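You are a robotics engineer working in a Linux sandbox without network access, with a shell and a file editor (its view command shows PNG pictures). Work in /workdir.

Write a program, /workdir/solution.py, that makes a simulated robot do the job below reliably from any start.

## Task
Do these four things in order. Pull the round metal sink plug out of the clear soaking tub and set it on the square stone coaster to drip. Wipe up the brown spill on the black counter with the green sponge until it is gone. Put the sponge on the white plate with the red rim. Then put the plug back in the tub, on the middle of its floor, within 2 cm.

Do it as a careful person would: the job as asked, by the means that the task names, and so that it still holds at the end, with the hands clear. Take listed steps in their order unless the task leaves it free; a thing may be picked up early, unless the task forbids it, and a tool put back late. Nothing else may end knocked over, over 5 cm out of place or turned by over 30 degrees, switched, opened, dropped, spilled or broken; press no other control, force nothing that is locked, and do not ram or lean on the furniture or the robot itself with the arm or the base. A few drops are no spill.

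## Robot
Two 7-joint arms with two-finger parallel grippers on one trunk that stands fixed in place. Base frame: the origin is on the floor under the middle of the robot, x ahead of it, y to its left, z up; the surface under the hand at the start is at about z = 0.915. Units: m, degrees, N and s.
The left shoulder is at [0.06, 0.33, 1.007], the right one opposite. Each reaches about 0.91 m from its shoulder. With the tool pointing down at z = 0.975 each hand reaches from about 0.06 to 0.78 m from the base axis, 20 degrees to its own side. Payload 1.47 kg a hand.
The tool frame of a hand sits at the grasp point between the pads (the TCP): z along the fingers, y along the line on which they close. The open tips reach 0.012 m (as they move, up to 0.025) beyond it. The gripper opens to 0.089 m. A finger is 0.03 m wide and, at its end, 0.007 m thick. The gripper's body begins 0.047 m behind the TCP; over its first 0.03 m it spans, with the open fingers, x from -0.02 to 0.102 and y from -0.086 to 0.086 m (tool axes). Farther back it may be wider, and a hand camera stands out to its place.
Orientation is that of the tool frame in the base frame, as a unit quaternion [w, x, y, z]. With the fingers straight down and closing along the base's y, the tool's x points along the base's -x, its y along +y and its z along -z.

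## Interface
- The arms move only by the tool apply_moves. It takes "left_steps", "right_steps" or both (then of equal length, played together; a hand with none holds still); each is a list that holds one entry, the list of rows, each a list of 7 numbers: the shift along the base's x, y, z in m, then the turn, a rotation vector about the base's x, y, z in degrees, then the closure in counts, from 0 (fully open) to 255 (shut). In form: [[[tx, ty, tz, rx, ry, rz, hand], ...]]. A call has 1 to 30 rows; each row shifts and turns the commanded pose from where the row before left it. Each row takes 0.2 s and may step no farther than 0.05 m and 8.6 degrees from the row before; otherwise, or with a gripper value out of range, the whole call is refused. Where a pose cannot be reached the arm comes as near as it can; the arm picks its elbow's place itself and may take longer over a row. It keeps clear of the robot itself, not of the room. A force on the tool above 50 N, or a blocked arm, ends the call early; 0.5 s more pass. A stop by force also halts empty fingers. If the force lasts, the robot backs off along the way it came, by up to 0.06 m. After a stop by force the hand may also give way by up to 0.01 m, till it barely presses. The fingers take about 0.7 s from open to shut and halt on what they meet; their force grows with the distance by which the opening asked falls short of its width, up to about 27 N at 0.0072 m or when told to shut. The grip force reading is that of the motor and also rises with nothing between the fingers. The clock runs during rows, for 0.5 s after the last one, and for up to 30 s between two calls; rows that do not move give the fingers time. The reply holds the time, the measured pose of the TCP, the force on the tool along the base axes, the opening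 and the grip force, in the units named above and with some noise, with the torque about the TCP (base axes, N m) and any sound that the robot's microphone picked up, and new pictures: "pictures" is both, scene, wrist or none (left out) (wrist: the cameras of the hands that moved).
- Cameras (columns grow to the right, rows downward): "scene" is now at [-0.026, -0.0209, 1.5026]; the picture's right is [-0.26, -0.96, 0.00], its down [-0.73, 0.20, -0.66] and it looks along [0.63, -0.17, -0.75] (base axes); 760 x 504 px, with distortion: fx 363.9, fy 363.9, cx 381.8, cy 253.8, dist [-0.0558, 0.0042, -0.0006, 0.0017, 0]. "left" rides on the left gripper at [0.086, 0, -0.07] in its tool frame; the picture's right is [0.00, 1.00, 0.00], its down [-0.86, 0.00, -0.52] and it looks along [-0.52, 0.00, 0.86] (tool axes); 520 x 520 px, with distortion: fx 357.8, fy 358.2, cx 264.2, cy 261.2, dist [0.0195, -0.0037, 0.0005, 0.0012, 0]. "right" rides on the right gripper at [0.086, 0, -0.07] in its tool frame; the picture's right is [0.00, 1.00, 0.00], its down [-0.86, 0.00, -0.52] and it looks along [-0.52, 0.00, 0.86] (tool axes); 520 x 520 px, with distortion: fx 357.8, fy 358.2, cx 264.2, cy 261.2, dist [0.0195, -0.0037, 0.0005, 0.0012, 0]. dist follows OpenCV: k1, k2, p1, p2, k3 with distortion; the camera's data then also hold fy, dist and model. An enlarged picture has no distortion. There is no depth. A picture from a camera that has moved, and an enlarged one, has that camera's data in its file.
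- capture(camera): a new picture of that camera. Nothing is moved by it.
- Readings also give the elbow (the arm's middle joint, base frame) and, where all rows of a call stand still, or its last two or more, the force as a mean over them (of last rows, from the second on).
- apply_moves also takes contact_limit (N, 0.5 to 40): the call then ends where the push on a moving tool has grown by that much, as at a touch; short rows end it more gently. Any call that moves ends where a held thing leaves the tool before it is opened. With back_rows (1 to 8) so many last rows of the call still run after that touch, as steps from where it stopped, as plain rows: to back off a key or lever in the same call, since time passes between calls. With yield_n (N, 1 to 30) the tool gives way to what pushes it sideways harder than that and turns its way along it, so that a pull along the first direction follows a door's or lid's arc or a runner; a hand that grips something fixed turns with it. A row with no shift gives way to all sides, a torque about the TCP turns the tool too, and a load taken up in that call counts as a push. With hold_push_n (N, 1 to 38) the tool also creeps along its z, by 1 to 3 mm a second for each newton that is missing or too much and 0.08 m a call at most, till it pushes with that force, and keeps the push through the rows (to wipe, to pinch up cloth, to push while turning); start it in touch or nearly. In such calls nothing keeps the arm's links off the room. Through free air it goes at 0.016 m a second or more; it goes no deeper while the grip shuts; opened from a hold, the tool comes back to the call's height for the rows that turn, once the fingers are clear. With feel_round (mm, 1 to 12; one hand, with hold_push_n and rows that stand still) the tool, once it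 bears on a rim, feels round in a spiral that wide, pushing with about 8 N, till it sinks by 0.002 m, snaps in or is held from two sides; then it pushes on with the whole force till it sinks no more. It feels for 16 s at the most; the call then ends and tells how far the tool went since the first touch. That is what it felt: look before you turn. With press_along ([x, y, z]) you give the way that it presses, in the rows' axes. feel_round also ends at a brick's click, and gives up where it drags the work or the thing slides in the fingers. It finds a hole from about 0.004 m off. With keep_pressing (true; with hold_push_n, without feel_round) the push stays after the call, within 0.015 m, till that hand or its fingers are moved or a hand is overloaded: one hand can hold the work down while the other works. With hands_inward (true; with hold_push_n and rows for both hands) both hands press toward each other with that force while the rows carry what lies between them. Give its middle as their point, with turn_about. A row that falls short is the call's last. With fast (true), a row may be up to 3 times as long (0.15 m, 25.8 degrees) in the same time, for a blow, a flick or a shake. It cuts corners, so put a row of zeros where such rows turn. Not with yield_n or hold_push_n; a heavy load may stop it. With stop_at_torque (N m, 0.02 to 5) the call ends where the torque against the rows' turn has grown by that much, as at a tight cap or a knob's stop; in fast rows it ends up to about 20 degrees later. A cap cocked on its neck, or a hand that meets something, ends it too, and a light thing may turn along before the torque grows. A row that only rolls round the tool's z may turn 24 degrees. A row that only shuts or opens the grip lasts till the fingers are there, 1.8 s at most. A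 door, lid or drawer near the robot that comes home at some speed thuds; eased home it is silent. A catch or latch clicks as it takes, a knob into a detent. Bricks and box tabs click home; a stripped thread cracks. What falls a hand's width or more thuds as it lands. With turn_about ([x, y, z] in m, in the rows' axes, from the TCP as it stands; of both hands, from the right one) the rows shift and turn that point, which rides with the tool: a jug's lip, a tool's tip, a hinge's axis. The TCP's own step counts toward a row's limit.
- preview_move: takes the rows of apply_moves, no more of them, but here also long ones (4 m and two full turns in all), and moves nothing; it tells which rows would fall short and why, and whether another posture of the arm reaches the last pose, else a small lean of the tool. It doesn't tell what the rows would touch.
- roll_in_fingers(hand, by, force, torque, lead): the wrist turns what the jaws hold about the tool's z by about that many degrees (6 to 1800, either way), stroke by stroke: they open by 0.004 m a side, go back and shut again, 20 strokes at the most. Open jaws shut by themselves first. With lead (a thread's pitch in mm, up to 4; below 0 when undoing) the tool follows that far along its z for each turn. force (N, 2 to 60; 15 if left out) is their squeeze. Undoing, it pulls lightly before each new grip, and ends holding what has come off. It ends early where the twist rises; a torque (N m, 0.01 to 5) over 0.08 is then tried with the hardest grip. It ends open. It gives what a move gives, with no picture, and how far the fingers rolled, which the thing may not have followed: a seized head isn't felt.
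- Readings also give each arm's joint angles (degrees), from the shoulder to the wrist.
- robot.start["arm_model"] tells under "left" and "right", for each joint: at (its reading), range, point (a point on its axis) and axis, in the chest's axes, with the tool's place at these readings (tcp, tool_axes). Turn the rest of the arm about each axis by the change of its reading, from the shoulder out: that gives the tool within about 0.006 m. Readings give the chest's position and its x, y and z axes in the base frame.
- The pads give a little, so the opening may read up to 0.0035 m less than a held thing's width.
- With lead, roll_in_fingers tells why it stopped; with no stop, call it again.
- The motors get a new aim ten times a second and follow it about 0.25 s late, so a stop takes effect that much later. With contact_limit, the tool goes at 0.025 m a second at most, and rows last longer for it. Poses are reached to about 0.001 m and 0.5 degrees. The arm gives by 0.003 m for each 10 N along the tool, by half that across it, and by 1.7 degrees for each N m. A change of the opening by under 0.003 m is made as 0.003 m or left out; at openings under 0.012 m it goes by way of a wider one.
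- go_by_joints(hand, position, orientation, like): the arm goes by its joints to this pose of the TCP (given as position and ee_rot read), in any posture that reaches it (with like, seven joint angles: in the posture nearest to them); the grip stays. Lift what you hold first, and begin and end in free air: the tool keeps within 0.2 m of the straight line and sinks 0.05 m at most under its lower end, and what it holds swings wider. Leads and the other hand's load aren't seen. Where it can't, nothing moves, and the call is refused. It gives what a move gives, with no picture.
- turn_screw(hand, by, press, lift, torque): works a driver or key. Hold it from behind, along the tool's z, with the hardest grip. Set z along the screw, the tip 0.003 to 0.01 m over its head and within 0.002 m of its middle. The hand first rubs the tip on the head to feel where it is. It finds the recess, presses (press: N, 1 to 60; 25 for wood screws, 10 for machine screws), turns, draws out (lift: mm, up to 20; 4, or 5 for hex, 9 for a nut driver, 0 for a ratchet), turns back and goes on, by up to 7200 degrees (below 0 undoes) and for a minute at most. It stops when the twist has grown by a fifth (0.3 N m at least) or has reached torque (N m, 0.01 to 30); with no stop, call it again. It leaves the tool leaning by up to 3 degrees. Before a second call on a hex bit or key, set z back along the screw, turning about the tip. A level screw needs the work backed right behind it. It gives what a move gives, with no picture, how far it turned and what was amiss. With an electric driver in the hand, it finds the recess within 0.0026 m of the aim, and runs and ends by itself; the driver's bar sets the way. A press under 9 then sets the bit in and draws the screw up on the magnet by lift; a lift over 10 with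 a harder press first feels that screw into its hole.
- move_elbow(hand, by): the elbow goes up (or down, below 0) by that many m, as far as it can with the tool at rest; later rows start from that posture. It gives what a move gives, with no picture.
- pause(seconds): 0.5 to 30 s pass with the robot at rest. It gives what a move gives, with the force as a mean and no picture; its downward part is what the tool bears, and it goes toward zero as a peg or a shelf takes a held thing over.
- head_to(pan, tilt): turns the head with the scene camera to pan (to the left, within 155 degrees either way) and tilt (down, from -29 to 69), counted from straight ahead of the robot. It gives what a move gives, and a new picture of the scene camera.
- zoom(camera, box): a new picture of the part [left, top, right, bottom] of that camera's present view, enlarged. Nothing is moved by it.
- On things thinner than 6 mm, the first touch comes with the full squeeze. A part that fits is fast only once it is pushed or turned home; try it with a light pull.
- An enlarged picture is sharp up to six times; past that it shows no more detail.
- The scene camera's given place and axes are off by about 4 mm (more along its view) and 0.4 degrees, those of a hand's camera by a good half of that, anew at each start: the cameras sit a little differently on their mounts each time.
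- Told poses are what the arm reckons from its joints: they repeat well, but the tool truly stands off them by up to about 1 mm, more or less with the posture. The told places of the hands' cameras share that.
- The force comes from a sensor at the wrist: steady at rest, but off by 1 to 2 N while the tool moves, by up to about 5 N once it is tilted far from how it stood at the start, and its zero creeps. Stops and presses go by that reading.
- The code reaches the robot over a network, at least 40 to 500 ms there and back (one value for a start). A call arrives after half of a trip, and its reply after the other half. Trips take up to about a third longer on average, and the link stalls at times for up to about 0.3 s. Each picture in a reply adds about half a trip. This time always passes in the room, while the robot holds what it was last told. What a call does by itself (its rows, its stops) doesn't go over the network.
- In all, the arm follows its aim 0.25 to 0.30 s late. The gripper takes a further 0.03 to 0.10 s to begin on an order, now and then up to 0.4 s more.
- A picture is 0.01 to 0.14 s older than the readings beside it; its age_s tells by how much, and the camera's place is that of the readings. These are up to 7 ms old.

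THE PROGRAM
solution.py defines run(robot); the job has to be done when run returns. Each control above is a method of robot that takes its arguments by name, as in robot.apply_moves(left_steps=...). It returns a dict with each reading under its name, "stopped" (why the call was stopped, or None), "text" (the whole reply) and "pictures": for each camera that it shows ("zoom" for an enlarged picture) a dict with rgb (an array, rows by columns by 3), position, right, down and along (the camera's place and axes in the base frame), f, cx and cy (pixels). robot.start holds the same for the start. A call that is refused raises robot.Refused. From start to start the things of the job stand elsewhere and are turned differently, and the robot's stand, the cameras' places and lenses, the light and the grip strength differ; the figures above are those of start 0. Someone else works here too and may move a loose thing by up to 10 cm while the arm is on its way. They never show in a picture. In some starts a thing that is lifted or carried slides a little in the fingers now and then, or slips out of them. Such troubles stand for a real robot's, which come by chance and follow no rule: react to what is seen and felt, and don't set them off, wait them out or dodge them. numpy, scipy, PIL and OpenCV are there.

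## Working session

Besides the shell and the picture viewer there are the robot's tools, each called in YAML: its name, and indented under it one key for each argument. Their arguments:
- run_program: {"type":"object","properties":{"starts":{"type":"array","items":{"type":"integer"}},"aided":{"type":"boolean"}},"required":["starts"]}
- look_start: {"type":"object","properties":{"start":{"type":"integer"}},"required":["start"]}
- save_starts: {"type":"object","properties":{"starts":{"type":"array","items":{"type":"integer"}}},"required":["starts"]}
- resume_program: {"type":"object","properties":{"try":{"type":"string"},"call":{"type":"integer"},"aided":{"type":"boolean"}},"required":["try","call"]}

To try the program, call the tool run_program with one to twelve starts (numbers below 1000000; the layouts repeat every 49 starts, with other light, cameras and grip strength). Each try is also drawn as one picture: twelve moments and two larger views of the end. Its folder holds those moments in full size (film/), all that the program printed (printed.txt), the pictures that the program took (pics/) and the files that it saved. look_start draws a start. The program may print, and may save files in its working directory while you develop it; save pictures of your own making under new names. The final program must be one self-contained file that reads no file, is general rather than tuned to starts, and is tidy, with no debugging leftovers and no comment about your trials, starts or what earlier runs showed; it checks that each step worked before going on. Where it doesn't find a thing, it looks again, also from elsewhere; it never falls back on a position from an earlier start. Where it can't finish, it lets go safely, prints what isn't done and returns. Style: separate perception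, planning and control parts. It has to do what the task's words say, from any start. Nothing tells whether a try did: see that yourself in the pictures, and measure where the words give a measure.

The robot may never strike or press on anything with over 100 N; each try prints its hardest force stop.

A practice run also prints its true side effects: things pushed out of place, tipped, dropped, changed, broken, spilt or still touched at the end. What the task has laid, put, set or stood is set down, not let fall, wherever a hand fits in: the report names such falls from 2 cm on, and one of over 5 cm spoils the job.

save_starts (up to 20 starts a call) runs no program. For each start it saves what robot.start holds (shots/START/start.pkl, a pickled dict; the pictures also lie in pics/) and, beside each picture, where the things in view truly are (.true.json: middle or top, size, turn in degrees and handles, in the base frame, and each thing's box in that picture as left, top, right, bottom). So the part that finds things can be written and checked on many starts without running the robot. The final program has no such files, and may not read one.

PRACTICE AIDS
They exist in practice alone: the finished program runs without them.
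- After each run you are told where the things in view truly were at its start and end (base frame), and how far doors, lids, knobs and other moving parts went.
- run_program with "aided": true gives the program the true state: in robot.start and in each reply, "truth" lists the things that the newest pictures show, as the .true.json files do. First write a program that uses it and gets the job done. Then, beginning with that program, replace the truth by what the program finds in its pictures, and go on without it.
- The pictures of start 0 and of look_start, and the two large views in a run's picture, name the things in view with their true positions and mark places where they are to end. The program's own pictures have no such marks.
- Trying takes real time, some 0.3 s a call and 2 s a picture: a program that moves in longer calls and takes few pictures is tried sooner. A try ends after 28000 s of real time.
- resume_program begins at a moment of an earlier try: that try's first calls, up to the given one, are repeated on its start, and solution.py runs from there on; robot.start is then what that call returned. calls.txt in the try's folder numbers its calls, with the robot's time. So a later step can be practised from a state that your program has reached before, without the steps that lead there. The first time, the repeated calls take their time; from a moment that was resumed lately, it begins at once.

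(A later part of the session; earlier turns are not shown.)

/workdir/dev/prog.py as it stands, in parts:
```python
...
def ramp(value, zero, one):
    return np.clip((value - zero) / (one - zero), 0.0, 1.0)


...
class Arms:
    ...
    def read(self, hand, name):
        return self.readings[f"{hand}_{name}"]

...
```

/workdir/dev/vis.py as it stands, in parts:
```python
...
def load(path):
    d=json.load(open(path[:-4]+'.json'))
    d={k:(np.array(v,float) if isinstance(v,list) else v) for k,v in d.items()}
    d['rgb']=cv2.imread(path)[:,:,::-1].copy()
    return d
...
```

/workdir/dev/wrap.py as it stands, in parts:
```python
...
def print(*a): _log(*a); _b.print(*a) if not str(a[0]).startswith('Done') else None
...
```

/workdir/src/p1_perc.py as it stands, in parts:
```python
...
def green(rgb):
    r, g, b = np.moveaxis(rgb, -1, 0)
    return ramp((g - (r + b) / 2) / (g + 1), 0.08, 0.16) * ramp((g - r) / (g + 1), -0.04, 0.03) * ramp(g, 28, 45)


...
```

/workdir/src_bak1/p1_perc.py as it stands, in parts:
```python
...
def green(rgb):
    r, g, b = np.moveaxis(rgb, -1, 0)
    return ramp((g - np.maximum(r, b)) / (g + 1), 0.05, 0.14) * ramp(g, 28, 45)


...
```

```bash
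cd /workdir; sed -n 1,330p src/p3_ctrl.py
```

```text
# ======================================================================================
# Control
# ======================================================================================

TRAVEL_Z = 1.05                 # an empty hand passes over everything at this height
PARKED = {"left": Pose(np.array([0.20, 0.58, 1.23]), 0.0), "right": Pose(np.array([0.20, -0.60, 1.23]), 0.0)}
PLUG_OPENING, SPONGE_GRIP = 0.040, 0.040
WIPE_FORCE = 6.0
ATTEMPTS, WIPE_ROUNDS = 15, 6


class Setback(Exception):
    """Something went wrong that a fresh look and another attempt may put right."""


class Lost(Setback):
    """A thing is not where it was thought to be."""

    def __init__(self, name):
        super().__init__(f"the {name} is not where it was last seen")
        self.name = name


class Stuck(Exception):
    """The job cannot go on."""


class Arms:
    """Turns poses into rows, and keeps the newest readings."""

    def __init__(self, robot):
        self.robot = robot
        self.readings = robot.start
        self.closure = {"left": 0, "right": 0}

    def read(self, hand, name):
        return self.readings[f"{hand}_{name}"]

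    def pose(self, hand):
        position = np.array(self.read(hand, "position"))
        w, x, y, z = self.read(hand, "ee_rot")
        axes = Rotation.from_quat([x, y, z, w]).as_matrix()
        along = axes[:, 2]
        lean = unit(bearing(along)) * np.degrees(np.arctan2(np.hypot(*along[:2]), -along[2]))
        side = Pose(position, 0.0, lean).axes.T @ axes[:, 0]
        twist = self.read(hand, "joint angles")[6] * SIDE[hand]
        return Pose(position, nearest_turn(-bearing(side), outward(hand, position) + twist), lean)

    def rows(self, hand, poses, step, least=1):
        rows, last = [], self.pose(hand)
        for goal in poses:
            turn = abs(goal.facing - last.facing) + np.linalg.norm(goal.lean - last.lean)
            count = int(np.ceil(max(np.linalg.norm(goal.position - last.position) / step, turn / 8.0, least)))
            stages = [last.toward(goal, k / count) for k in range(count + 1)]
            for a, b in zip(stages, stages[1:]):
                spin = Rotation.from_matrix(b.axes @ a.axes.T).as_rotvec(degrees=True)
                rows.append([*(b.position - a.position).tolist(), *spin.tolist(), self.closure[hand]])
            last = goal
        return rows

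    def play(self, rows, **options):
        """Runs the rows of one or both hands; returns why they were stopped, or None."""
        for first in range(0, max(map(len, rows.values())), 30):
            steps = {f"{hand}_steps": [rows[hand][first:first + 30]] for hand in rows}
            self.readings = self.robot.apply_moves(**steps, **options)
            if self.readings["stopped"]:
                break
        return self.readings["stopped"]

    def move(self, hand, poses, step=0.04):
        """A move through free air."""
        stopped = self.play({hand: self.rows(hand, poses, step)})
        if stopped or np.linalg.norm(self.pose(hand).position - poses[-1].position) > 0.012:
            raise Setback(f"the {hand} hand did not arrive: {stopped or 'out of reach'}")

    def feel(self, hand, pose, force):
        """A slow move that ends at a touch; returns how far it fell short of the pose."""
        self.play({hand: self.rows(hand, [pose], 0.003)}, contact_limit=force)
        return float(np.linalg.norm(self.pose(hand).position - pose.position))

    def rub(self, hand, poses, force):
        """Follows the poses' x and y while pressing down; returns why it was stopped, or None."""
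        rows = [[row[0], row[1], 0, 0, 0, 0, row[6]] for row in self.rows(hand, poses, 0.05)]
        return self.play({hand: rows}, hold_push_n=force)

    def aim_fingers(self, hand, opening):
        self.closure[hand] = int(round(255 * np.clip(1 - opening / FULL_OPENING, 0, 1)))

    def grip(self, hand, opening):
        self.aim_fingers(hand, opening)
        self.play({hand: [[0, 0, 0, 0, 0, 0, self.closure[hand]]] * 2})

    def travel(self, hand, goal):
        """Takes an empty hand to the goal, over the top of everything."""
        here = self.pose(hand)
        way = [goal]
        if distance(here.position, goal.position) > 0.04 or abs(here.facing - goal.facing) > 20:
            ends = [end.backed(max(0.0, TRAVEL_Z - end.position[2]) / -end.axes[2, 2]) for end in (here, goal)]
            way = ends + way
        self.move(hand, [leaned_to_reach(hand, pose) for pose in way])

    def is_parked(self, hand):
        return np.linalg.norm(self.pose(hand).position - PARKED[hand].position) < 0.02

    def park(self, hand):
        if not self.is_parked(hand):
            here = self.pose(hand)
            lifted = leaned_to_reach(hand, here.backed(max(0.0, 1.12 - here.position[2])))
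            self.move(hand, [lifted, PARKED[hand]])

    def park_both(self):
        """Swings both hands apart at once, from the poses that they start in."""
        count = max(len(self.rows(hand, [PARKED[hand]], 0.04)) for hand in PARKED)
        self.play({hand: self.rows(hand, [PARKED[hand]], 0.04, count) for hand in PARKED})


class Cameras:
    """Takes views, with the robot's own parts and its load marked as blockers."""

    def __init__(self, robot, arms):
        self.robot, self.arms = robot, arms
        self.pictures = dict(robot.start["pictures"])
        self.head_errors = []
        self.mounts = {}
        for hand in SIDE:
            pose, picture = arms.pose(hand), self.pictures[hand]
            self.mounts[hand] = {key: np.asarray(picture[key]) @ pose.axes for key in ("right", "down", "along")}
            self.mounts[hand]["position"] = pose.to_tool(picture["position"])

    def turn_head(self, pan, tilt):
        self.pictures["scene"] = self.robot.head_to(pan=pan, tilt=tilt)["pictures"]["scene"]
        return self.view("scene", self.pictures["scene"], None)

    def blockers(self, camera, load):
        found = []
        for hand in SIDE:
            pose = self.arms.pose(hand)
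            found += [pose.to_base(finger) for finger in finger_points(self.arms.read(hand, "gripper_width"))]
            if load and load.hand == hand:
                found.append(pose.to_base(load.foot + 1.15 * (load.hull - load.foot)))
            if camera == "scene":
                joints = [SHOULDER[hand], np.array(self.arms.read(hand, "elbow")),
                          pose.backed(WRIST_BACK).position, pose.backed(0.08).position]
                ball = 0.085 * np.vstack([np.eye(3), -np.eye(3)])
                found += [np.vstack([a + ball, b + ball]) for a, b in zip(joints, joints[1:])]
        return found

    def compare(self, by_head, by_hand):
        """Learns the head camera's error from a place that a hand's camera has seen from close by."""
        if distance(by_head, by_hand) < 0.028:
            self.head_errors.append([*(by_head - by_hand), 0.0])

    def view(self, camera, picture, load):
        if camera == "scene" and self.head_errors:
            picture = {**picture, "position": picture["position"] - np.median(self.head_errors, axis=0)}
        return View(picture, self.blockers(camera, load))

    def whole(self, camera, load=None):
        return self.view(camera, self.robot.capture(camera=camera)["pictures"][camera], load)

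    def close_up(self, camera, xy, half, load=None):
        """An enlarged view of the counter round xy."""
        lens = dict(self.pictures[camera])
        if camera in self.mounts:
            pose = self.arms.pose(camera)
            lens.update({key: pose.axes @ axis for key, axis in self.mounts[camera].items()})
            lens["position"] += pose.position
        ring = [np.asarray(xy) + half * unit(angle) for angle in range(0, 360, 30)]
        pixels = project(lens, prism(ring, COUNTER_Z, COUNTER_Z + 0.04), distort=False)
        size = np.array(lens["rgb"].shape[1::-1])
        pixels = np.clip(pixels[np.isfinite(pixels).all(axis=1)], 0, size)
        if len(pixels) == 0 or np.ptp(pixels, axis=0).min() < 20:
            return self.whole(camera, load)
        frame = [int(edge) for edge in (*pixels.min(axis=0), *pixels.max(axis=0))]
        return self.view(camera, self.robot.zoom(camera=camera, box=frame)["pictures"]["zoom"], load)


def vantage(hand, xy, height):
    """A pose from which the hand's camera looks straight down on xy, where there is least glare."""
    facing = outward(hand, xy)
    return Pose(np.array([*(xy - 0.04 * unit(facing)), COUNTER_Z + height]), facing, 24.0 * unit(facing))


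class Job:
    def __init__(self, robot):
        self.robot = robot
        self.arms = Arms(robot)
        self.cameras = Cameras(robot, self.arms)
        self.things = {}
        self.surveyed = {}
        self.load = None
        self.terrain = None
        self.spill = None

    # ---- Finding things ----

    def others(self, *names):
        return [thing for name, thing in self.things.items() if name not in names]

    def spot(self, view, name, near=None, within=0.13):
        """Looks for a thing in a view, at the height of what it stands on."""
        movable = name in ("plug", "sponge")
        foot = support_z(self.others(name), near) if movable and near is not None else COUNTER_Z
        thing = find(view, name, near, within, foot)
        if thing and movable and support_z(self.others(name), thing.xy) != foot:
            thing = find(view, name, thing.xy, 0.015, support_z(self.others(name), thing.xy))
        return thing

    def base_of(self, name):
        """The tub, coaster or plate that the plug or the sponge lies well inside, or None."""
        under = [t.name for t in self.others("plug", "sponge") if t.gap(self.things[name].xy) < -0.02]
        return under[0] if under else None

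    def note(self, thing):
        """Takes in a thing's new place; what lies on it has gone along."""
        for name in {"plug", "sponge"} & set(self.things):
            if self.base_of(name) == thing.name:
                shift = thing.xy - self.things[thing.name].xy
                self.things[name] = replace(self.things[name], xy=self.things[name].xy + shift)
        self.things[thing.name] = thing

    def update(self, view, name):
        """Takes a thing's place from a hand's view, if that shows it."""
        thing = self.spot(view, name, self.things[name].xy)
        if thing:
            self.note(thing)
            if name in self.surveyed:
                self.cameras.compare(self.surveyed.pop(name), thing.xy)
        return thing

    def look(self, hand, name, base=None):
        """Finds a thing and its base with the hand's camera; returns how far it is from its last place."""
        last = self.things[name]
        half = max(MODELS[name].radius, 0.085)
        missing = [base, name] if base else [name]
        for take in (lambda: self.cameras.close_up(hand, last.xy, half, self.load),
                     lambda: self.cameras.whole(hand, self.load)):
            view = take()
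            missing = [each for each in missing if not self.update(view, each)]
            if not missing:
                return distance(self.things[name].xy, last.xy)
        raise Lost(missing[0])

    def review(self):
        """Notes, from the head, which of the larger things have been moved."""
        view = self.cameras.whole("scene", self.load)
        for name in ("tub", "coaster", "plate", "sponge"):
            thing = find_moved(view, self.things[name]) if name in self.things else None
            if thing:
                self.note(thing)

    def clear_view(self):
        """Takes the hands out of the head's view of the counter; a load stays low over it."""
        for hand in SIDE:
            if self.load and self.load.hand == hand:
                x, y = self.spill.mean(axis=0)
                self.carry(np.array([x - 0.03, SIDE[hand] * (abs(y) + 0.19)]), self.arms.pose(hand).facing)
            else:
                self.arms.park(hand)

    def search_views(self, near=None):
        """Views of the counter: from above a thing's last place, from the head, then from the free hands."""
        if near is not None and not self.load:
            hand = min(SIDE, key=lambda hand: strain(hand, [near], TRAVEL_Z))
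            self.use(hand)
            self.arms.travel(hand, vantage(hand, np.clip(near, (0.30, -0.40), (0.70, 0.40)), 0.22))
            yield self.cameras.whole(hand)
        self.clear_view()
        yield self.cameras.whole("scene", self.load)
        for hand, side in SIDE.items():
            if not (self.load and self.load.hand == hand):
                for x, y in ((0.56, 0.10), (0.38, 0.10), (0.40, 0.32), (0.62, 0.30)):
                    self.arms.travel(hand, vantage(hand, np.array([x, side * y]), 0.26))
                    yield self.cameras.whole(hand, self.load)
                self.arms.park(hand)

    def search(self, name):
        """Looks over the whole counter for a thing."""
        self.things[name].doubt = 0.10
        for view in self.search_views(self.things[name].xy):
            thing = self.spot(view, name)
            if thing:
                self.note(thing)
                return
        if not self.load:
            raise Stuck(f"the {name} is nowhere to be seen")
        self.set_aside({self.load.hand})
        self.search(name)

    def survey(self):
        self.arms.park_both()
        overview = self.cameras.turn_head(0.0, 52.0)
        for name in ("plate", "coaster", "sponge", "tub"):
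            self.things[name] = thing = match(overview, name, COUNTER_Z, WORK_LOW, WORK_HIGH)
            if thing.score >= MODELS[name].least.elsewhere:
                self.surveyed[name] = thing.xy
            else:
                self.search(name)
        tub = self.things["tub"]
        closer = self.cameras.close_up("scene", tub.xy, 0.13)
        self.things["plug"] = self.spot(closer, "plug", tub.xy, 0.05) or replace(tub, name="plug", score=0.0)
        self.search_spill(overview)
        self.terrain = map_terrain(overview, self.others(), self.spill)

    def search_spill(self, overview):
        chart = Chart(WORK_LOW, WORK_HIGH, 0.003)
        self.spill = find_spill(overview, chart, self.others())
        if self.spill is None:
            found = (find_spill(view, chart, self.others()) for view in self.search_views())
            self.spill = next((spill for spill in found if spill is not None), None)
        if self.spill is None:
            raise Stuck("the spill is nowhere to be seen")

    # ---- Taking, carrying and setting down ----

    def use(self, hand):
        self.arms.park("right" if hand == "left" else "left")

    def close_in(self, hand, name, grasp_for):
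        """Brings the open hand near a thing in two stages, looking again at each; returns the grasp."""
        self.use(hand)
        for _ in range(4):
            self.arms.travel(hand, grasp_for(self.things[name]).backed(0.11))
            if self.look(hand, name, self.base_of(name)) > 0.025:
                continue
            self.arms.travel(hand, grasp_for(self.things[name]).backed(0.05))
            if self.look(hand, name) < 0.012:
                grasp = grasp_for(self.things[name])
                self.arms.move(hand, [leaned_to_reach(hand, grasp.backed(0.05))], 0.02)
                return grasp
```

```bash
cd /workdir; sed -n 330,610p src/p3_ctrl.py; cat dev/wrap.py; cat dev/build.sh; cat dev/inject.py; ls runs | head -100
```

```text
                return grasp
        raise Lost(name)

    def holding(self):
        hand = self.load.hand
        opening = self.arms.read(hand, "gripper_width")
        if self.load.name == "plug":
            return 0.012 < opening < 0.030
        return self.arms.read(hand, "finger_force") > 2.5

    def unload(self):
        """Notes the load as lying under the hand."""
        load, self.load = self.load, None
        pose = self.arms.pose(load.hand)
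        xy = load.place(pose)[0]
        self.things[load.name] = Thing(load.name, xy, pose.facing, support_z(self.others(), xy))
        return load

    def check_load(self):
        if self.load and not self.holding():
            raise Setback(f"the {self.unload().name} is not in the fingers")

    def take(self, hand, name, grasp, opening):
        short = self.arms.feel(hand, grasp, 4.0)
        if short > 0.012:
            raise Setback(f"the fingers met something above the {name}")
        if self.arms.readings["stopped"]:
            self.arms.move(hand, [self.arms.pose(hand).backed(0.002)])
        moved = find_moved(self.cameras.whole(hand), self.things[name]) if name == "sponge" else None
        if moved:
            self.note(moved)
            raise Setback("the sponge does not lie between the fingers")
        self.arms.grip(hand, opening)
        self.load = Load.taken(hand, self.things.pop(name), self.arms.pose(hand))
        self.check_load()

    def take_plug(self, goal):
        z = COUNTER_Z + 0.042
        hand = min(SIDE, key=lambda hand: strain(hand, [self.things["plug"].xy, goal], z))
        self.arms.aim_fingers(hand, PLUG_OPENING)

        def grasp_for(plug):
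            return plug_grasp(hand, plug, max(lean_needed(hand, xy, z + 0.01) for xy in (plug.xy, goal)))

        self.take(hand, "plug", self.close_in(hand, "plug", grasp_for), 0.0)

    def take_sponge(self, goal, slack):
        """Takes the sponge with plumb fingers, in a hand that gets to the goal with at most `slack` of lean.

        Where no hand can do both, the sponge is first set down at a place between.
        """
        z = COUNTER_Z + 0.034
        for _ in range(3):
            xy = self.things["sponge"].xy
            able = [hand for hand in SIDE if lean_needed(hand, goal, z + 0.01) <= slack]
            carrier = min(able or SIDE, key=lambda hand: strain(hand, [xy, goal], z))
            hand = carrier if lean_needed(carrier, xy, z) < 4 else min(SIDE, key=lambda h: strain(h, [xy], z))
            self.arms.aim_fingers(hand, FULL_OPENING)
            grasp = self.close_in(hand, "sponge", lambda sponge: sponge_grasp(hand, sponge))
            self.take(hand, "sponge", grasp, SPONGE_GRIP)
            if hand == carrier and np.linalg.norm(grasp.lean) < 4.5:
                return
            self.set_aside({hand, carrier})
        raise Setback("the sponge could not be brought within easy reach")

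    def set_aside(self, hands):
        pose = self.arms.pose(self.load.hand)
        spot = free_spot(self.terrain, self.others(), self.spill, self.load.place(pose)[0], hands)
        if spot is None:
            raise Stuck("there is no free place on the counter")
        turn = outward(self.load.hand, spot) - outward(self.load.hand, pose.position)
        self.carry(spot, pose.facing + turn)
        self.set_down(spot, COUNTER_Z)

    def carry(self, goal, facing):
        """Takes the load over the goal, as low as is safe."""
        load = self.load
        here = self.arms.pose(load.hand)
        start, lowest = load.place(here)
        route = plan_route(self.terrain, self.others(), load.radius, start, goal)
        route = np.vstack([route[:-1:4], route[-1:]])
        facings = np.linspace(here.facing, facing, len(route))
        poses = [load.pose_at(point[:2], point[2], turn) for point, turn in zip(route, facings)]
        try:
            if route[0, 2] > lowest + 0.003:
                self.arms.move(load.hand, poses[:1], 0.015)
                self.check_load()
            self.arms.move(load.hand, poses[1:], 0.025)
        finally:
            self.check_load()

    def set_down(self, xy, z):
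        """Lowers the load till it rests at height z, lets go and backs off."""
        load, hand = self.load, self.load.hand
        facing = self.arms.pose(hand).facing
        self.arms.feel(hand, load.pose_at(xy, z - 0.012, facing), 3.0)
        self.check_load()
        pose = self.arms.pose(hand)
        if load.place(pose)[1] > z + 0.025:
            raise Setback(f"the {load.name} met something on its way down")
        self.release()

    def release(self):
        load = self.unload()
        self.arms.grip(load.hand, PLUG_OPENING if load.name == "plug" else FULL_OPENING)
        self.arms.move(load.hand, [leaned_to_reach(load.hand, self.arms.pose(load.hand).backed(0.11))], 0.02)

    def deliver(self, base, tolerance):
        """Sets the load on the middle of the coaster, plate or tub, and sees that it is there."""
        name, hand = self.load.name, self.load.hand
        self.review()
        for _ in range(4):
            goal = self.things[base].xy
            self.carry(goal, outward(hand, goal))
            if self.look(hand, base) < 0.02:
                break
        else:
            raise Lost(base)
        goal = self.things[base].xy
        self.carry(goal, self.arms.pose(hand).facing)
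        self.set_down(goal, support_z(self.others(), goal))
        self.look(hand, name, base)
        off = distance(self.things[name].xy, self.things[base].xy)
        if off > tolerance:
            raise Setback(f"the {name} lies {100 * off:.1f} cm from the middle of the {base}")

    def persist(self, attempt):
        """Repeats an attempt till it goes through, searching for whatever gets lost."""
        missing = None
        for _ in range(ATTEMPTS):
            try:
                if missing:
                    self.search(missing)
                    missing = None
                return attempt()
            except Lost as lost:
                print(f"Looking again: {lost}.")
                missing = lost.name
            except Setback as setback:
                print(f"Trying again: {setback}.")
        raise Stuck("too many attempts failed")

    # ---- The four steps ----

    def put_plug(self, base, tolerance):
        def attempt():
            if not self.load:
                self.take_plug(self.things[base].xy)
            self.deliver(base, tolerance)

        self.persist(attempt)

    def put_sponge(self):
        def attempt():
            goal = self.things["plate"].xy
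            if self.load and lean_needed(self.load.hand, goal, COUNTER_Z + 0.044) > 21:
                self.set_aside(set(SIDE))
            if not self.load:
                self.take_sponge(goal, 21)
            self.deliver("plate", 0.03)

        self.persist(attempt)

    def measure_spill(self):
        """Looks at the spill from straight above."""
        middle = self.spill.mean(axis=0)
        hand = min(SIDE, key=lambda hand: strain(hand, [middle], COUNTER_Z + 0.03))
        self.use(hand)
        self.arms.aim_fingers(hand, FULL_OPENING)
        self.arms.travel(hand, vantage(hand, middle, 0.18))
        spill = find_spill(self.cameras.whole(hand), Chart.around(middle, 0.15, 0.002), self.others())
        if spill is not None and distance(spill.mean(axis=0), middle) < 0.05:
            self.cameras.compare(middle, spill.mean(axis=0))
            self.spill = spill

    def wipe_spill(self):
        self.persist(self.measure_spill)
        mess = Mess(self.spill)

        def attempt():
            if not self.load:
                self.take_sponge(mess.middle, 0.0)
            while True:
                self.clear_view()
                self.review()
                mess.inspect(self.cameras.close_up("scene", mess.middle, 0.16, self.load), self.others())
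                if mess.gone() or mess.rounds == WIPE_ROUNDS:
                    return
                self.wipe_once(mess)

        self.persist(attempt)
        if mess.area(mess.puddles) > 2e-4:
            raise Stuck("some of the spill does not come off")

    def wipe_once(self, mess):
        load, hand, chart = self.load, self.load.hand, mess.chart
        ground = self.terrain.chart.index(chart.xy)
        low = self.terrain.inside[ground] < 0.005
        tall = self.terrain.clutter[ground]
        for thing in self.others():
            if MODELS[thing.name].height > 0.04:
                tall = tall | (thing.gap(chart.xy) < max(0.008, mess.room_beside(thing)))
            else:
                low = low | (thing.gap(chart.xy) < mess.room_beside(thing))
        mess.dirt[chart.gap_to(low | tall) < 0.006] = 0.0
        ahead = outward(hand, mess.middle)
        facing = self.arms.pose(hand).facing
        facings = sorted(ahead + np.arange(-90, 90, 10), key=lambda turn: abs(turn - facing))
        wipe = plan_wipe(chart, mess.dirt, low, tall, facings)
        if wipe is None:
            raise Stuck("there is no room to wipe")
        self.carry(wipe.path[0], wipe.facing)
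        self.arms.feel(hand, load.pose_at(wipe.path[0], COUNTER_Z - 0.01, wipe.facing), 3.0)
        self.check_load()
        if load.place(self.arms.pose(hand))[1] > COUNTER_Z + 0.010:
            self.release()
            raise Setback("the sponge has sagged in the fingers")
        poses = [load.pose_at(xy, COUNTER_Z, wipe.facing) for xy in resampled(wipe.path, 0.02)[1:]]
        stopped = self.arms.rub(hand, poses, WIPE_FORCE)
        self.check_load()
        if stopped:
            raise Setback(f"the wiping was stopped: {stopped}")
        mess.wiped(wipe)

    def check_result(self):
        """A last look with the hands away; what has been moved since is put right."""
        self.clear_view()
        self.review()
        if distance(self.things["sponge"].xy, self.things["plate"].xy) > 0.04:
            self.put_sponge()
            self.clear_view()
        view = self.cameras.close_up("scene", self.things["tub"].xy, 0.13)
        tub, plug = (self.spot(view, name, self.things[name].xy, 0.05) for name in ("tub", "plug"))
        if tub and plug and distance(plug.xy, tub.xy) > 0.017:
            self.things["plug"] = plug
            self.put_plug("tub", 0.010)

    # ---- The whole ----

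    def let_go(self):
        """Sets down what is held, as gently as can be, and takes the hands away."""
        try:
            if self.load:
                self.set_aside({self.load.hand})
        except (Setback, Stuck, self.robot.Refused):
            if self.load:
                pose = self.arms.pose(self.load.hand)
                self.arms.feel(self.load.hand, pose.raised(COUNTER_Z + 0.02 - pose.position[2]), 3.0)
                self.release()
        for hand in SIDE:
            self.arms.park(hand)

    def work(self):
        steps = [("finding the things", lambda: self.persist(self.survey)),
                 ("setting the plug on the coaster", lambda: self.put_plug("coaster", 0.014)),
                 ("wiping up the spill", self.wipe_spill),
                 ("putting the sponge on the plate", self.put_sponge),
                 ("putting the plug back in the tub", lambda: self.put_plug("tub", 0.010)),
                 ("checking the result", self.check_result)]
        for number, (title, step) in enumerate(steps):
            try:
                step()
                print(f"Done: {title}.")
            except (Setback, Stuck, self.robot.Refused) as trouble:
                print(f"Not done: {', '.join(title for title, _ in steps[number:])} ({trouble}).")
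                break
        try:
            self.let_go()
        except (Setback, self.robot.Refused) as trouble:
            print(f"The hands could not be parked: {trouble}.")


def run(robot):
    Job(robot).work()


# ---- development wrapper ----
import pickle as _pk, os as _os, time as _time
import builtins as _b
_LOG = open('log.txt', 'w', buffering=1)
def _log(*a): _b.print(*a, file=_LOG)
def print(*a): _log(*a); _b.print(*a) if not str(a[0]).startswith('Done') else None
_TN = {'plug': 'plug', 'tub': 'soak tub', 'coaster': 'travertine coaster', 'sponge': 'green sponge', 'plate': 'side plate'}
_S = {'truth': {}, 'n': 0, 'clock': 0, 'views': 0}
class _R:
    def __init__(s, r): s._r = r; s.start = r.start; s.Refused = r.Refused; s._note(r.start)
    def _note(s, rep):
        if rep.get('pictures') and 'truth' in rep:
            _S['now'] = {t['name']: t for t in rep['truth']}
            for t in rep['truth']:
                n = t['name']
                if (t.get('centre') or t.get('top')) and not n.startswith(('pecan in', 'orange')):
                    o = _S['truth'].get(n); c = t.get('centre') or t.get('top')
                    if o and distance(c, o.get('centre') or o.get('top')) > 0.004:
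                        _log('   TRUTH moved' if n not in ('plug', 'green sponge') else '   truth', n, o.get('centre') or o.get('top'), '->', c, 'tilt', t.get('tilt'))
                    _S['truth'][n] = t
    def __getattr__(s, name):
        f = getattr(s._r, name)
        def g(**k):
            rep = f(**k); _S['n'] += 1; s._note(rep); _S['clock'] = rep.get('clock', _S['clock'])
            if name == 'apply_moves':
                h = 'left' if 'left_steps' in k else 'right'
                st = rep['stopped']
                _log('  #%d t%.0f %s n%d %s p%s F%s w%.4f ff%.1f q4 %.0f q7 %.0f el%s %s' % (_S['n'], rep['clock'], h[0], len(k[h + '_steps'][0]), {a: b for a, b in k.items() if 'steps' not in a} or '', rep[h + '_position'], rep[h + '_force'], rep[h + '_gripper_width'], rep[h + '_finger_force'], rep[h + '_joint angles'][3], rep[h + '_joint angles'][6], np.round(rep[h + '_elbow'], 2).tolist(), 'touch' if st and 'as much as was asked' in st else ('STOP ' + st if st else '')))
                for line in rep['text'].split('\n'):
                    if 'sound' in line or 'heard' in line or 'short' in line: _log('   NOTE', line)
            return rep
        return g
_vinit = View.__init__
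def _vi(self, picture, blockers=()):
    _vinit(self, picture, blockers); _S['views'] += 1; self.id = _S['views']
    _pk.dump({'pic': {k: v for k, v in picture.items() if k != 'rgb'}, 'png': cv2.imencode('.png', np.asarray(picture['rgb'])[:, :, ::-1])[1], 'blockers': list(blockers), 'truth': dict(_S['truth']), 'now': list(_S.get('now', {})), 'call': _S['n']}, open('view%03d.pkl' % self.id, 'wb'))
View.__init__ = _vi
_find = find; _match = match
def match(*a):
    t = _match(*a); _S.setdefault('tried', []).append(t)
    if a[0].id == 1:
        T = _S['truth'].get(_TN[t.name]); _log('   SURVEY %s %s score %.2f %s' % (t.name, np.round(t.xy, 3).tolist(), t.score, 'err %s' % np.round((t.xy - (T.get('centre') or T.get('top'))[:2]) * 1000).astype(int).tolist() if T else ''))
    return t
def find(view, name, near=None, within=0.13, foot=COUNTER_Z):
    _S['tried'] = []; r = _find(view, name, near, within, foot); t = r or _S['tried'][0]
    T = _S['truth'].get(_TN[name]); e = ''
    if T:
        c = T.get('centre') or T.get('top'); e = 'err %s%s' % (np.round((t.xy - c[:2]) * 1000).astype(int).tolist(), '' if _TN[name] in _S.get('now', {}) else ' (old)')
        if T.get('tilt'): e += ' TILT %s' % T['tilt']
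    _log('   FIND v%d %s near %s foot %.3f -> %s yaw %.0f score %.2f %s %s' % (view.id, name, None if near is None else np.round(near, 3).tolist(), foot, np.round(t.xy, 3).tolist(), t.yaw, t.score, e, ('WEAK' if len(_S['tried']) > 1 else '') if r else 'MISS'))
    return r
_insp = Mess.inspect
def _in(self, view, things):
    pre = self.dirt.max(); _insp(self, view, things)
    _log('   MESS v%d round %d predicted %.4f puddles %d dirt %.3f cells %d' % (view.id, self.rounds, pre, self.puddles.sum(), self.dirt.max(), (self.dirt > 0.01).sum()))
    im = self.last[0].copy(); im2 = im.copy(); im2[self.dirt > 0.01] = (0, 0, 255); im2[self.dirt > 0.029] = (0, 255, 0); im2[self.dirt > 0.09] = (255, 255, 0); im2[self.puddles] = (255, 0, 0)
    cv2.imwrite('mess%d.png' % self.rounds, np.hstack([im, im2])[::-1, ::-1, ::-1].astype(np.uint8))
Mess.inspect = _in
_pw = plan_wipe
def plan_wipe(*a):
    t = _time.time(); w = _pw(*a)
    if w: _log('   WIPE facing %.0f length %.2f left %.3f  (%.1fs)' % (w.facing, np.linalg.norm(np.diff(w.path, axis=0), axis=1).sum(), w.left.max(), _time.time() - t))
    return w
def run(robot):
    job = Job(_R(robot)); _inject(job); job.work(); _log('   HEAD', np.round(job.cameras.head_errors, 3).tolist())
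    if job.spill is not None and not job.load:
        job.arms.aim_fingers('left', FULL_OPENING)
        job.arms.travel('left', vantage('left', job.spill.mean(axis=0), 0.18)); v = job.cameras.whole('left')
        cv2.imwrite('after.png', v.rgb[:, :, ::-1].astype(np.uint8)); job.arms.park('left')

_fm = find_moved
def find_moved(view, last):
    t = _fm(view, last)
    if t: _log('   REVIEW v%d %s %s -> %s' % (view.id, last.name, np.round(last.xy, 3), np.round(t.xy, 3)))
    return t

def _inject(job): pass
#!/bin/bash
cd /workdir; cat src/p[0-9]_*.py > dev/prog.py
if [ "$1" = dev ]; then cat dev/prog.py dev/wrap.py > solution.py; fi
if [ "$1" = inject ]; then cat dev/prog.py dev/wrap.py dev/inject.py > solution.py; echo "_SALT = $2; _P = dict($3)" >> solution.py; fi
if [ "$1" = final ]; then cp dev/prog.py solution.py; fi

# ---- injected troubles (development only) ----
def _inject(job):
    seed = int(abs(job.robot.start['left_position'][0] * 1e4 + job.robot.start['right_position'][1] * 1e5)) + _SALT
    rng = np.random.default_rng(seed)
    def shift(low=0.04): return rng.uniform(low, 0.10) * unit(rng.uniform(0, 360))
    def valid(name, d):
        t = job.things[name]; xy = t.xy + d
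        return job.terrain.inside[job.terrain.chart.index(xy)] > 0.05 and all(o.gap(xy) > MODELS[name].radius * 0.75 for o in job.others(name, 'plug')) and job.terrain.chart.gap_to(job.terrain.clutter)[job.terrain.chart.index(xy)] > MODELS[name].radius * 0.75
    def pick(name, low=0.04):
        for _ in range(50):
            d = shift(low)
            if valid(name, d): return d
        return np.zeros(2)
    done = set()
    def once(key, p):
        if key in done: return False
        done.add(key); return rng.random() < p
    close_in, deliver, set_down, take, review, move = job.close_in, job.deliver, job.set_down, job.take, job.review, job.arms.move
    def _close_in(hand, name, g):
        base = job.base_of(name)
        if once(('close', name, base), _P['close']):
            who = base or name; d = pick(who); _log('   INJECT belief', who, np.round(d, 3))
            job.note(replace(job.things[who], xy=job.things[who].xy + d)); job.surveyed.pop(who, None)
        return close_in(hand, name, g)
    def _deliver(base, tol):
        if once(('deliver', base), _P['deliver']):
            def _review():
                review(); job.review = review; d = pick(base); _log('   INJECT belief', base, np.round(d, 3))
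                job.things[base] = replace(job.things[base], xy=job.things[base].xy + d); job.surveyed.pop(base, None)
            job.review = _review
        return deliver(base, tol)
    def _take(hand, name, grasp, opening):
        if name == 'sponge' and once(('take', name), _P['take']):
            d = shift(0.015) * 0.6; _log('   INJECT grasp', name, np.round(d, 3))
            job.things[name] = replace(job.things[name], xy=job.things[name].xy + d)
            grasp = leaned_to_reach(hand, replace(grasp, position=grasp.position + [*d, 0])); move(hand, [leaned_to_reach(hand, grasp.backed(0.06))])
        return take(hand, name, grasp, opening)
    def _set_down(xy, z):
        load = job.load; base = [t.name for t in job.others('plug', 'sponge') if t.gap(xy) < 0]
        if base and once(('set', base[0]), _P['set']):
            d = pick(base[0], 0.02); _log('   INJECT set_down', base[0], np.round(d, 3)); xy = xy + d
            job.things[base[0]] = replace(job.things[base[0]], xy=xy)
            pose = job.arms.pose(load.hand); move(load.hand, [load.pose_at(xy, load.place(pose)[1], pose.facing)])
        return set_down(xy, z)
    drops = [0]
    def _move(hand, poses, step=0.04):
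        if job.load and step == 0.025 and len(poses) > 3 and drops[0] < _P['drops'] and rng.random() < _P['drop']:
            drops[0] += 1; k = int(rng.integers(1, len(poses))); move(hand, poses[:k], step)
            _log('   INJECT drop', job.load.name, np.round(job.load.place(job.arms.pose(hand))[0], 3), round(job.load.place(job.arms.pose(hand))[1], 3))
            keep = job.arms.closure[hand]; job.arms.grip(hand, 0.035 if job.load.name == 'plug' else 0.075)
            job.arms.closure[hand] = keep; job.arms.play({hand: [[0, 0, 0, 0, 0, 0, keep]] * 3})
            raise Setback('injected drop')
        return move(hand, poses, step)
    job.close_in, job.deliver, job.set_down, job.take, job.arms.move = _close_in, _deliver, _set_down, _take, _move
003_start4
004_start4
005_start4
006_start4
007_start4
008_start22
008_start23
008_start24
008_start27
008_start8
008_start9
009_start0
009_start1
009_start10
009_start14
009_start17
009_start18
009_start2
009_start20
009_start25
009_start26
009_start3
009_start5
010_start2
011_start11
011_start12
011_start13
011_start15
011_start16
011_start19
011_start20
011_start21
011_start28
011_start29
011_start6
011_start7
012_start49
012_start50
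012_start52
012_start53
012_start58
012_start63
012_start64
012_start69
012_start71
012_start73
012_start76
012_start78
```

```bash
cd /workdir; python - <<'E'
s=open('src/p1_perc.py').read()
old="    return ramp((g - (r + b) / 2) / (g + 1), 0.08, 0.16) * ramp((g - r) / (g + 1), -0.04, 0.03) * ramp(g, 28, 45)\n"
assert old in s
s=s.replace(old,"    return ramp((g - np.maximum(r, b)) / (g + 1), 0.05, 0.14) * ramp(g, 28, 45)\n")
open('src/p1_perc.py','w').write(s)
E
dev/build.sh dev
cat dev/rv.py; python - <<'E'
import pickle,glob,numpy as np
for run in sorted(glob.glob('/workdir/runs/01[12]_*')+glob.glob('/workdir/runs/00[89]_*'), key=lambda r:int(r.split('start')[1])):
    fs=sorted(glob.glob(run+'/view*.pkl')) or sorted(glob.glob(run+'/*/view*.pkl'))
    if not fs: print(run,'none'); continue
    d=pickle.load(open(fs[0],'rb'))
    out=[]
    for n in ('green sponge','travertine coaster','soak tub','side plate','plug'):
        t=d['truth'].get(n)
        if not t: out.append('-'); continue
        if 'corners' in t:
            c=np.array(t['corners'])[:,:2]; out.append('%.3fx%.3f top %.3f'%(np.linalg.norm(c[0]-c[1]),np.linalg.norm(c[1]-c[2]),t.get('top_z',0)))
        else: out.append(str({k:v for k,v in t.items() if k in('size','radius','top_z','diameter')}))
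    print(run.split('/')[-1],out)
print(d['truth'])
E
```

```text
import pickle, cv2, numpy as np, prog as P
def rview(run,k):
    d=pickle.load(open(f'../runs/{run}/view{k:03d}.pkl','rb')); pic=dict(d['pic']); pic['rgb']=cv2.imdecode(d['png'],1)[:,:,::-1].copy()
    v=P.View(pic,d['blockers']); v.d=d; return v
009_start0 ['0.096x0.060 top 0.945', "{'size': [0.096, 0.096, 0.009]}", "{'size': [0.134, 0.104]}", "{'size': [0.19, 0.19, 0.02]}", "{'size': [0.068, 0.068, 0.027]}"]
009_start1 ['0.096x0.060 top 0.945', "{'size': [0.096, 0.096, 0.009]}", "{'size': [0.134, 0.104]}", "{'size': [0.19, 0.19, 0.02]}", "{'size': [0.068, 0.068, 0.027]}"]
009_start2 ['0.096x0.060 top 0.945', "{'size': [0.096, 0.096, 0.009]}", "{'size': [0.134, 0.104]}", "{'size': [0.19, 0.19, 0.02]}", "{'size': [0.068, 0.068, 0.027]}"]
009_start3 ['0.096x0.060 top 0.945', "{'size': [0.096, 0.096, 0.009]}", "{'size': [0.134, 0.104]}", "{'size': [0.19, 0.19, 0.02]}", "{'size': [0.068, 0.068, 0.027]}"]
009_start5 ['0.096x0.060 top 0.945', "{'size': [0.096, 0.096, 0.009]}", "{'size': [0.134, 0.104]}", "{'size': [0.19, 0.19, 0.02]}", "{'size': [0.068, 0.068, 0.027]}"]
011_start6 ['0.096x0.060 top 0.945', "{'size': [0.096, 0.096, 0.009]}", "{'size': [0.134, 0.104]}", "{'size': [0.19, 0.19, 0.02]}", "{'size': [0.068, 0.068, 0.027]}"]
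011_start7 ['0.096x0.060 top 0.945', "{'size': [0.096, 0.096, 0.009]}", "{'size': [0.134, 0.104]}", "{'size': [0.19, 0.19, 0.02]}", "{'size': [0.068, 0.068, 0.027]}"]
008_start8 ['0.096x0.060 top 0.945', "{'size': [0.096, 0.096, 0.009]}", "{'size': [0.134, 0.104]}", "{'size': [0.19, 0.19, 0.02]}", "{'size': [0.068, 0.068, 0.027]}"]
008_start9 ['0.096x0.060 top 0.945', "{'size': [0.096, 0.096, 0.009]}", "{'size': [0.134, 0.104]}", "{'size': [0.19, 0.19, 0.02]}", "{'size': [0.068, 0.068, 0.027]}"]
009_start10 ['0.096x0.060 top 0.945', "{'size': [0.096, 0.096, 0.009]}", "{'size': [0.134, 0.104]}", "{'size': [0.19, 0.19, 0.02]}", "{'size': [0.068, 0.068, 0.027]}"]
011_start11 ['0.096x0.060 top 0.945', "{'size': [0.096, 0.096, 0.009]}", "{'size': [0.134, 0.104]}", "{'size': [0.19, 0.19, 0.02]}", "{'size': [0.068, 0.068, 0.027]}"]
011_start12 ['0.096x0.060 top 0.945', "{'size': [0.096, 0.096, 0.009]}", "{'size': [0.134, 0.104]}", "{'size': [0.19, 0.19, 0.02]}", "{'size': [0.068, 0.068, 0.027]}"]
011_start13 ['0.096x0.060 top 0.945', "{'size': [0.096, 0.096, 0.009]}", "{'size': [0.134, 0.104]}", "{'size': [0.19, 0.19, 0.02]}", "{'size': [0.068, 0.068, 0.027]}"]
009_start14 ['0.096x0.060 top 0.945', "{'size': [0.096, 0.096, 0.009]}", "{'size': [0.134, 0.104]}", "{'size': [0.19, 0.19, 0.02]}", "{'size': [0.068, 0.068, 0.027]}"]
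011_start15 ['0.096x0.060 top 0.945', "{'size': [0.096, 0.096, 0.009]}", "{'size': [0.134, 0.104]}", "{'size': [0.19, 0.19, 0.02]}", "{'size': [0.068, 0.068, 0.027]}"]
011_start16 ['0.096x0.060 top 0.945', "{'size': [0.096, 0.096, 0.009]}", "{'size': [0.134, 0.104]}", "{'size': [0.19, 0.19, 0.02]}", "{'size': [0.068, 0.068, 0.027]}"]
009_start17 ['0.096x0.060 top 0.945', "{'size': [0.096, 0.096, 0.009]}", "{'size': [0.134, 0.104]}", "{'size': [0.19, 0.19, 0.02]}", "{'size': [0.068, 0.068, 0.027]}"]
009_start18 ['0.096x0.060 top 0.945', "{'size': [0.096, 0.096, 0.009]}", "{'size': [0.134, 0.104]}", "{'size': [0.19, 0.19, 0.02]}", "{'size': [0.068, 0.068, 0.027]}"]
011_start19 ['0.096x0.060 top 0.945', "{'size': [0.096, 0.096, 0.009]}", "{'size': [0.134, 0.104]}", "{'size': [0.19, 0.19, 0.02]}", "{'size': [0.068, 0.068, 0.027]}"]
011_start20 ['0.096x0.060 top 0.945', "{'size': [0.096, 0.096, 0.009]}", "{'size': [0.134, 0.104]}", "{'size': [0.19, 0.19, 0.02]}", "{'size': [0.068, 0.068, 0.027]}"]
009_start20 ['0.096x0.060 top 0.945', "{'size': [0.096, 0.096, 0.009]}", "{'size': [0.134, 0.104]}", "{'size': [0.19, 0.19, 0.02]}", "{'size': [0.068, 0.068, 0.027]}"]
011_start21 ['0.096x0.060 top 0.945', "{'size': [0.096, 0.096, 0.009]}", "{'size': [0.134, 0.104]}", "{'size': [0.19, 0.19, 0.02]}", "{'size': [0.068, 0.068, 0.027]}"]
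008_start22 ['0.096x0.060 top 0.945', "{'size': [0.096, 0.096, 0.009]}", "{'size': [0.134, 0.104]}", "{'size': [0.19, 0.19, 0.02]}", "{'size': [0.068, 0.068, 0.027]}"]
008_start23 ['0.096x0.060 top 0.945', "{'size': [0.096, 0.096, 0.009]}", "{'size': [0.134, 0.104]}", "{'size': [0.19, 0.19, 0.02]}", "{'size': [0.068, 0.068, 0.027]}"]
008_start24 ['0.096x0.060 top 0.945', "{'size': [0.096, 0.096, 0.009]}", "{'size': [0.134, 0.104]}", "{'size': [0.19, 0.19, 0.02]}", "{'size': [0.068, 0.068, 0.027]}"]
009_start25 ['0.096x0.060 top 0.945', "{'size': [0.096, 0.096, 0.009]}", "{'size': [0.134, 0.104]}", "{'size': [0.19, 0.19, 0.02]}", "{'size': [0.068, 0.068, 0.027]}"]
009_start26 ['0.096x0.060 top 0.945', "{'size': [0.096, 0.096, 0.009]}", "{'size': [0.134, 0.104]}", "{'size': [0.19, 0.19, 0.02]}", "{'size': [0.068, 0.068, 0.027]}"]
008_start27 ['0.096x0.060 top 0.945', "{'size': [0.096, 0.096, 0.009]}", "{'size': [0.134, 0.104]}", "{'size': [0.19, 0.19, 0.02]}", "{'size': [0.068, 0.068, 0.027]}"]
011_start28 ['0.096x0.060 top 0.945', "{'size': [0.096, 0.096, 0.009]}", "{'size': [0.134, 0.104]}", "{'size': [0.19, 0.19, 0.02]}", "{'size': [0.068, 0.068, 0.027]}"]
011_start29 ['0.096x0.060 top 0.945', "{'size': [0.096, 0.096, 0.009]}", "{'size': [0.134, 0.104]}", "{'size': [0.19, 0.19, 0.02]}", "{'size': [0.068, 0.068, 0.027]}"]
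012_start49 ['0.096x0.060 top 0.945', "{'size': [0.096, 0.096, 0.009]}", "{'size': [0.134, 0.104]}", "{'size': [0.19, 0.19, 0.02]}", "{'size': [0.068, 0.068, 0.027]}"]
012_start50 ['0.096x0.060 top 0.945', "{'size': [0.096, 0.096, 0.009]}", "{'size': [0.134, 0.104]}", "{'size': [0.19, 0.19, 0.02]}", "{'size': [0.068, 0.068, 0.027]}"]
012_start52 ['0.096x0.060 top 0.945', "{'size': [0.096, 0.096, 0.009]}", "{'size': [0.134, 0.104]}", "{'size': [0.19, 0.19, 0.02]}", "{'size': [0.068, 0.068, 0.027]}"]
012_start53 ['0.096x0.060 top 0.945', "{'size': [0.096, 0.096, 0.009]}", "{'size': [0.134, 0.104]}", "{'size': [0.19, 0.19, 0.02]}", "{'size': [0.068, 0.068, 0.027]}"]
012_start58 ['0.096x0.060 top 0.945', "{'size': [0.096, 0.096, 0.009]}", "{'size': [0.134, 0.104]}", "{'size': [0.19, 0.19, 0.02]}", "{'size': [0.068, 0.068, 0.027]}"]
012_start63 ['0.096x0.060 top 0.945', "{'size': [0.096, 0.096, 0.009]}", "{'size': [0.134, 0.104]}", "{'size': [0.19, 0.19, 0.02]}", "{'size': [0.068, 0.068, 0.027]}"]
012_start64 ['0.096x0.060 top 0.945', "{'size': [0.096, 0.096, 0.009]}", "{'size': [0.134, 0.104]}", "{'size': [0.19, 0.19, 0.02]}", "{'size': [0.068, 0.068, 0.027]}"]
012_start69 ['0.096x0.060 top 0.945', "{'size': [0.096, 0.096, 0.009]}", "{'size': [0.134, 0.104]}", "{'size': [0.19, 0.19, 0.02]}", "{'size': [0.068, 0.068, 0.027]}"]
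012_start71 ['0.096x0.060 top 0.945', "{'size': [0.096, 0.096, 0.009]}", "{'size': [0.134, 0.104]}", "{'size': [0.19, 0.19, 0.02]}", "{'size': [0.068, 0.068, 0.027]}"]
012_start73 ['0.096x0.060 top 0.945', "{'size': [0.096, 0.096, 0.009]}", "{'size': [0.134, 0.104]}", "{'size': [0.19, 0.19, 0.02]}", "{'size': [0.068, 0.068, 0.027]}"]
012_start76 ['0.096x0.060 top 0.945', "{'size': [0.096, 0.096, 0.009]}", "{'size': [0.134, 0.104]}", "{'size': [0.19, 0.19, 0.02]}", "{'size': [0.068, 0.068, 0.027]}"]
012_start78 ['0.096x0.060 top 0.945', "{'size': [0.096, 0.096, 0.009]}", "{'size': [0.134, 0.104]}", "{'size': [0.19, 0.19, 0.02]}", "{'size': [0.068, 0.068, 0.027]}"]
{'plug': {'name': 'plug', 'centre': [0.515, 0.07, 0.932], 'size': [0.068, 0.068, 0.027], 'yaw': -90.0, 'tilt': 0, 'foot_top_z': [0.919, 0.946], 'handles': [[0.515, 0.07, 0.941]]}, 'travertine coaster': {'name': 'travertine coaster', 'centre': [0.38, 0.129, 0.919], 'size': [0.096, 0.096, 0.009], 'yaw': 117.0, 'tilt': 0, 'foot_top_z': [0.915, 0.924]}, 'green sponge': {'name': 'green sponge', 'centre': [0.78, 0.28, 0.93], 'corners': [[0.81, 0.232, 0.928], [0.81, 0.328, 0.932], [0.75, 0.328, 0.932], [0.75, 0.232, 0.932]], 'top_z': 0.945}, 'side plate': {'name': 'side plate', 'centre': [0.365, -0.134, 0.925], 'size': [0.19, 0.19, 0.02], 'yaw': -71.0, 'tilt': 0, 'foot_top_z': [0.915, 0.935]}, 'soak tub': {'name': 'soak tub', 'top': [0.515, 0.07, 0.919], 'size': [0.134, 0.104], 'yaw': -90.0}, 'nut dish': {'name': 'nut dish', 'centre': [0.555, -0.16, 0.938], 'size': [0.088, 0.086, 0.045], 'yaw': -90.0, 'tilt': 0, 'foot_top_z': [0.915, 0.96]}, 'soaking tub': {'name': 'soaking tub', 'centre': [0.515, 0.07, 0.945], 'size': [0.14, 0.11, 0.06], 'yaw': -90.0, 'tilt': 0, 'foot_top_z': [0.915, 0.975]}}
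```

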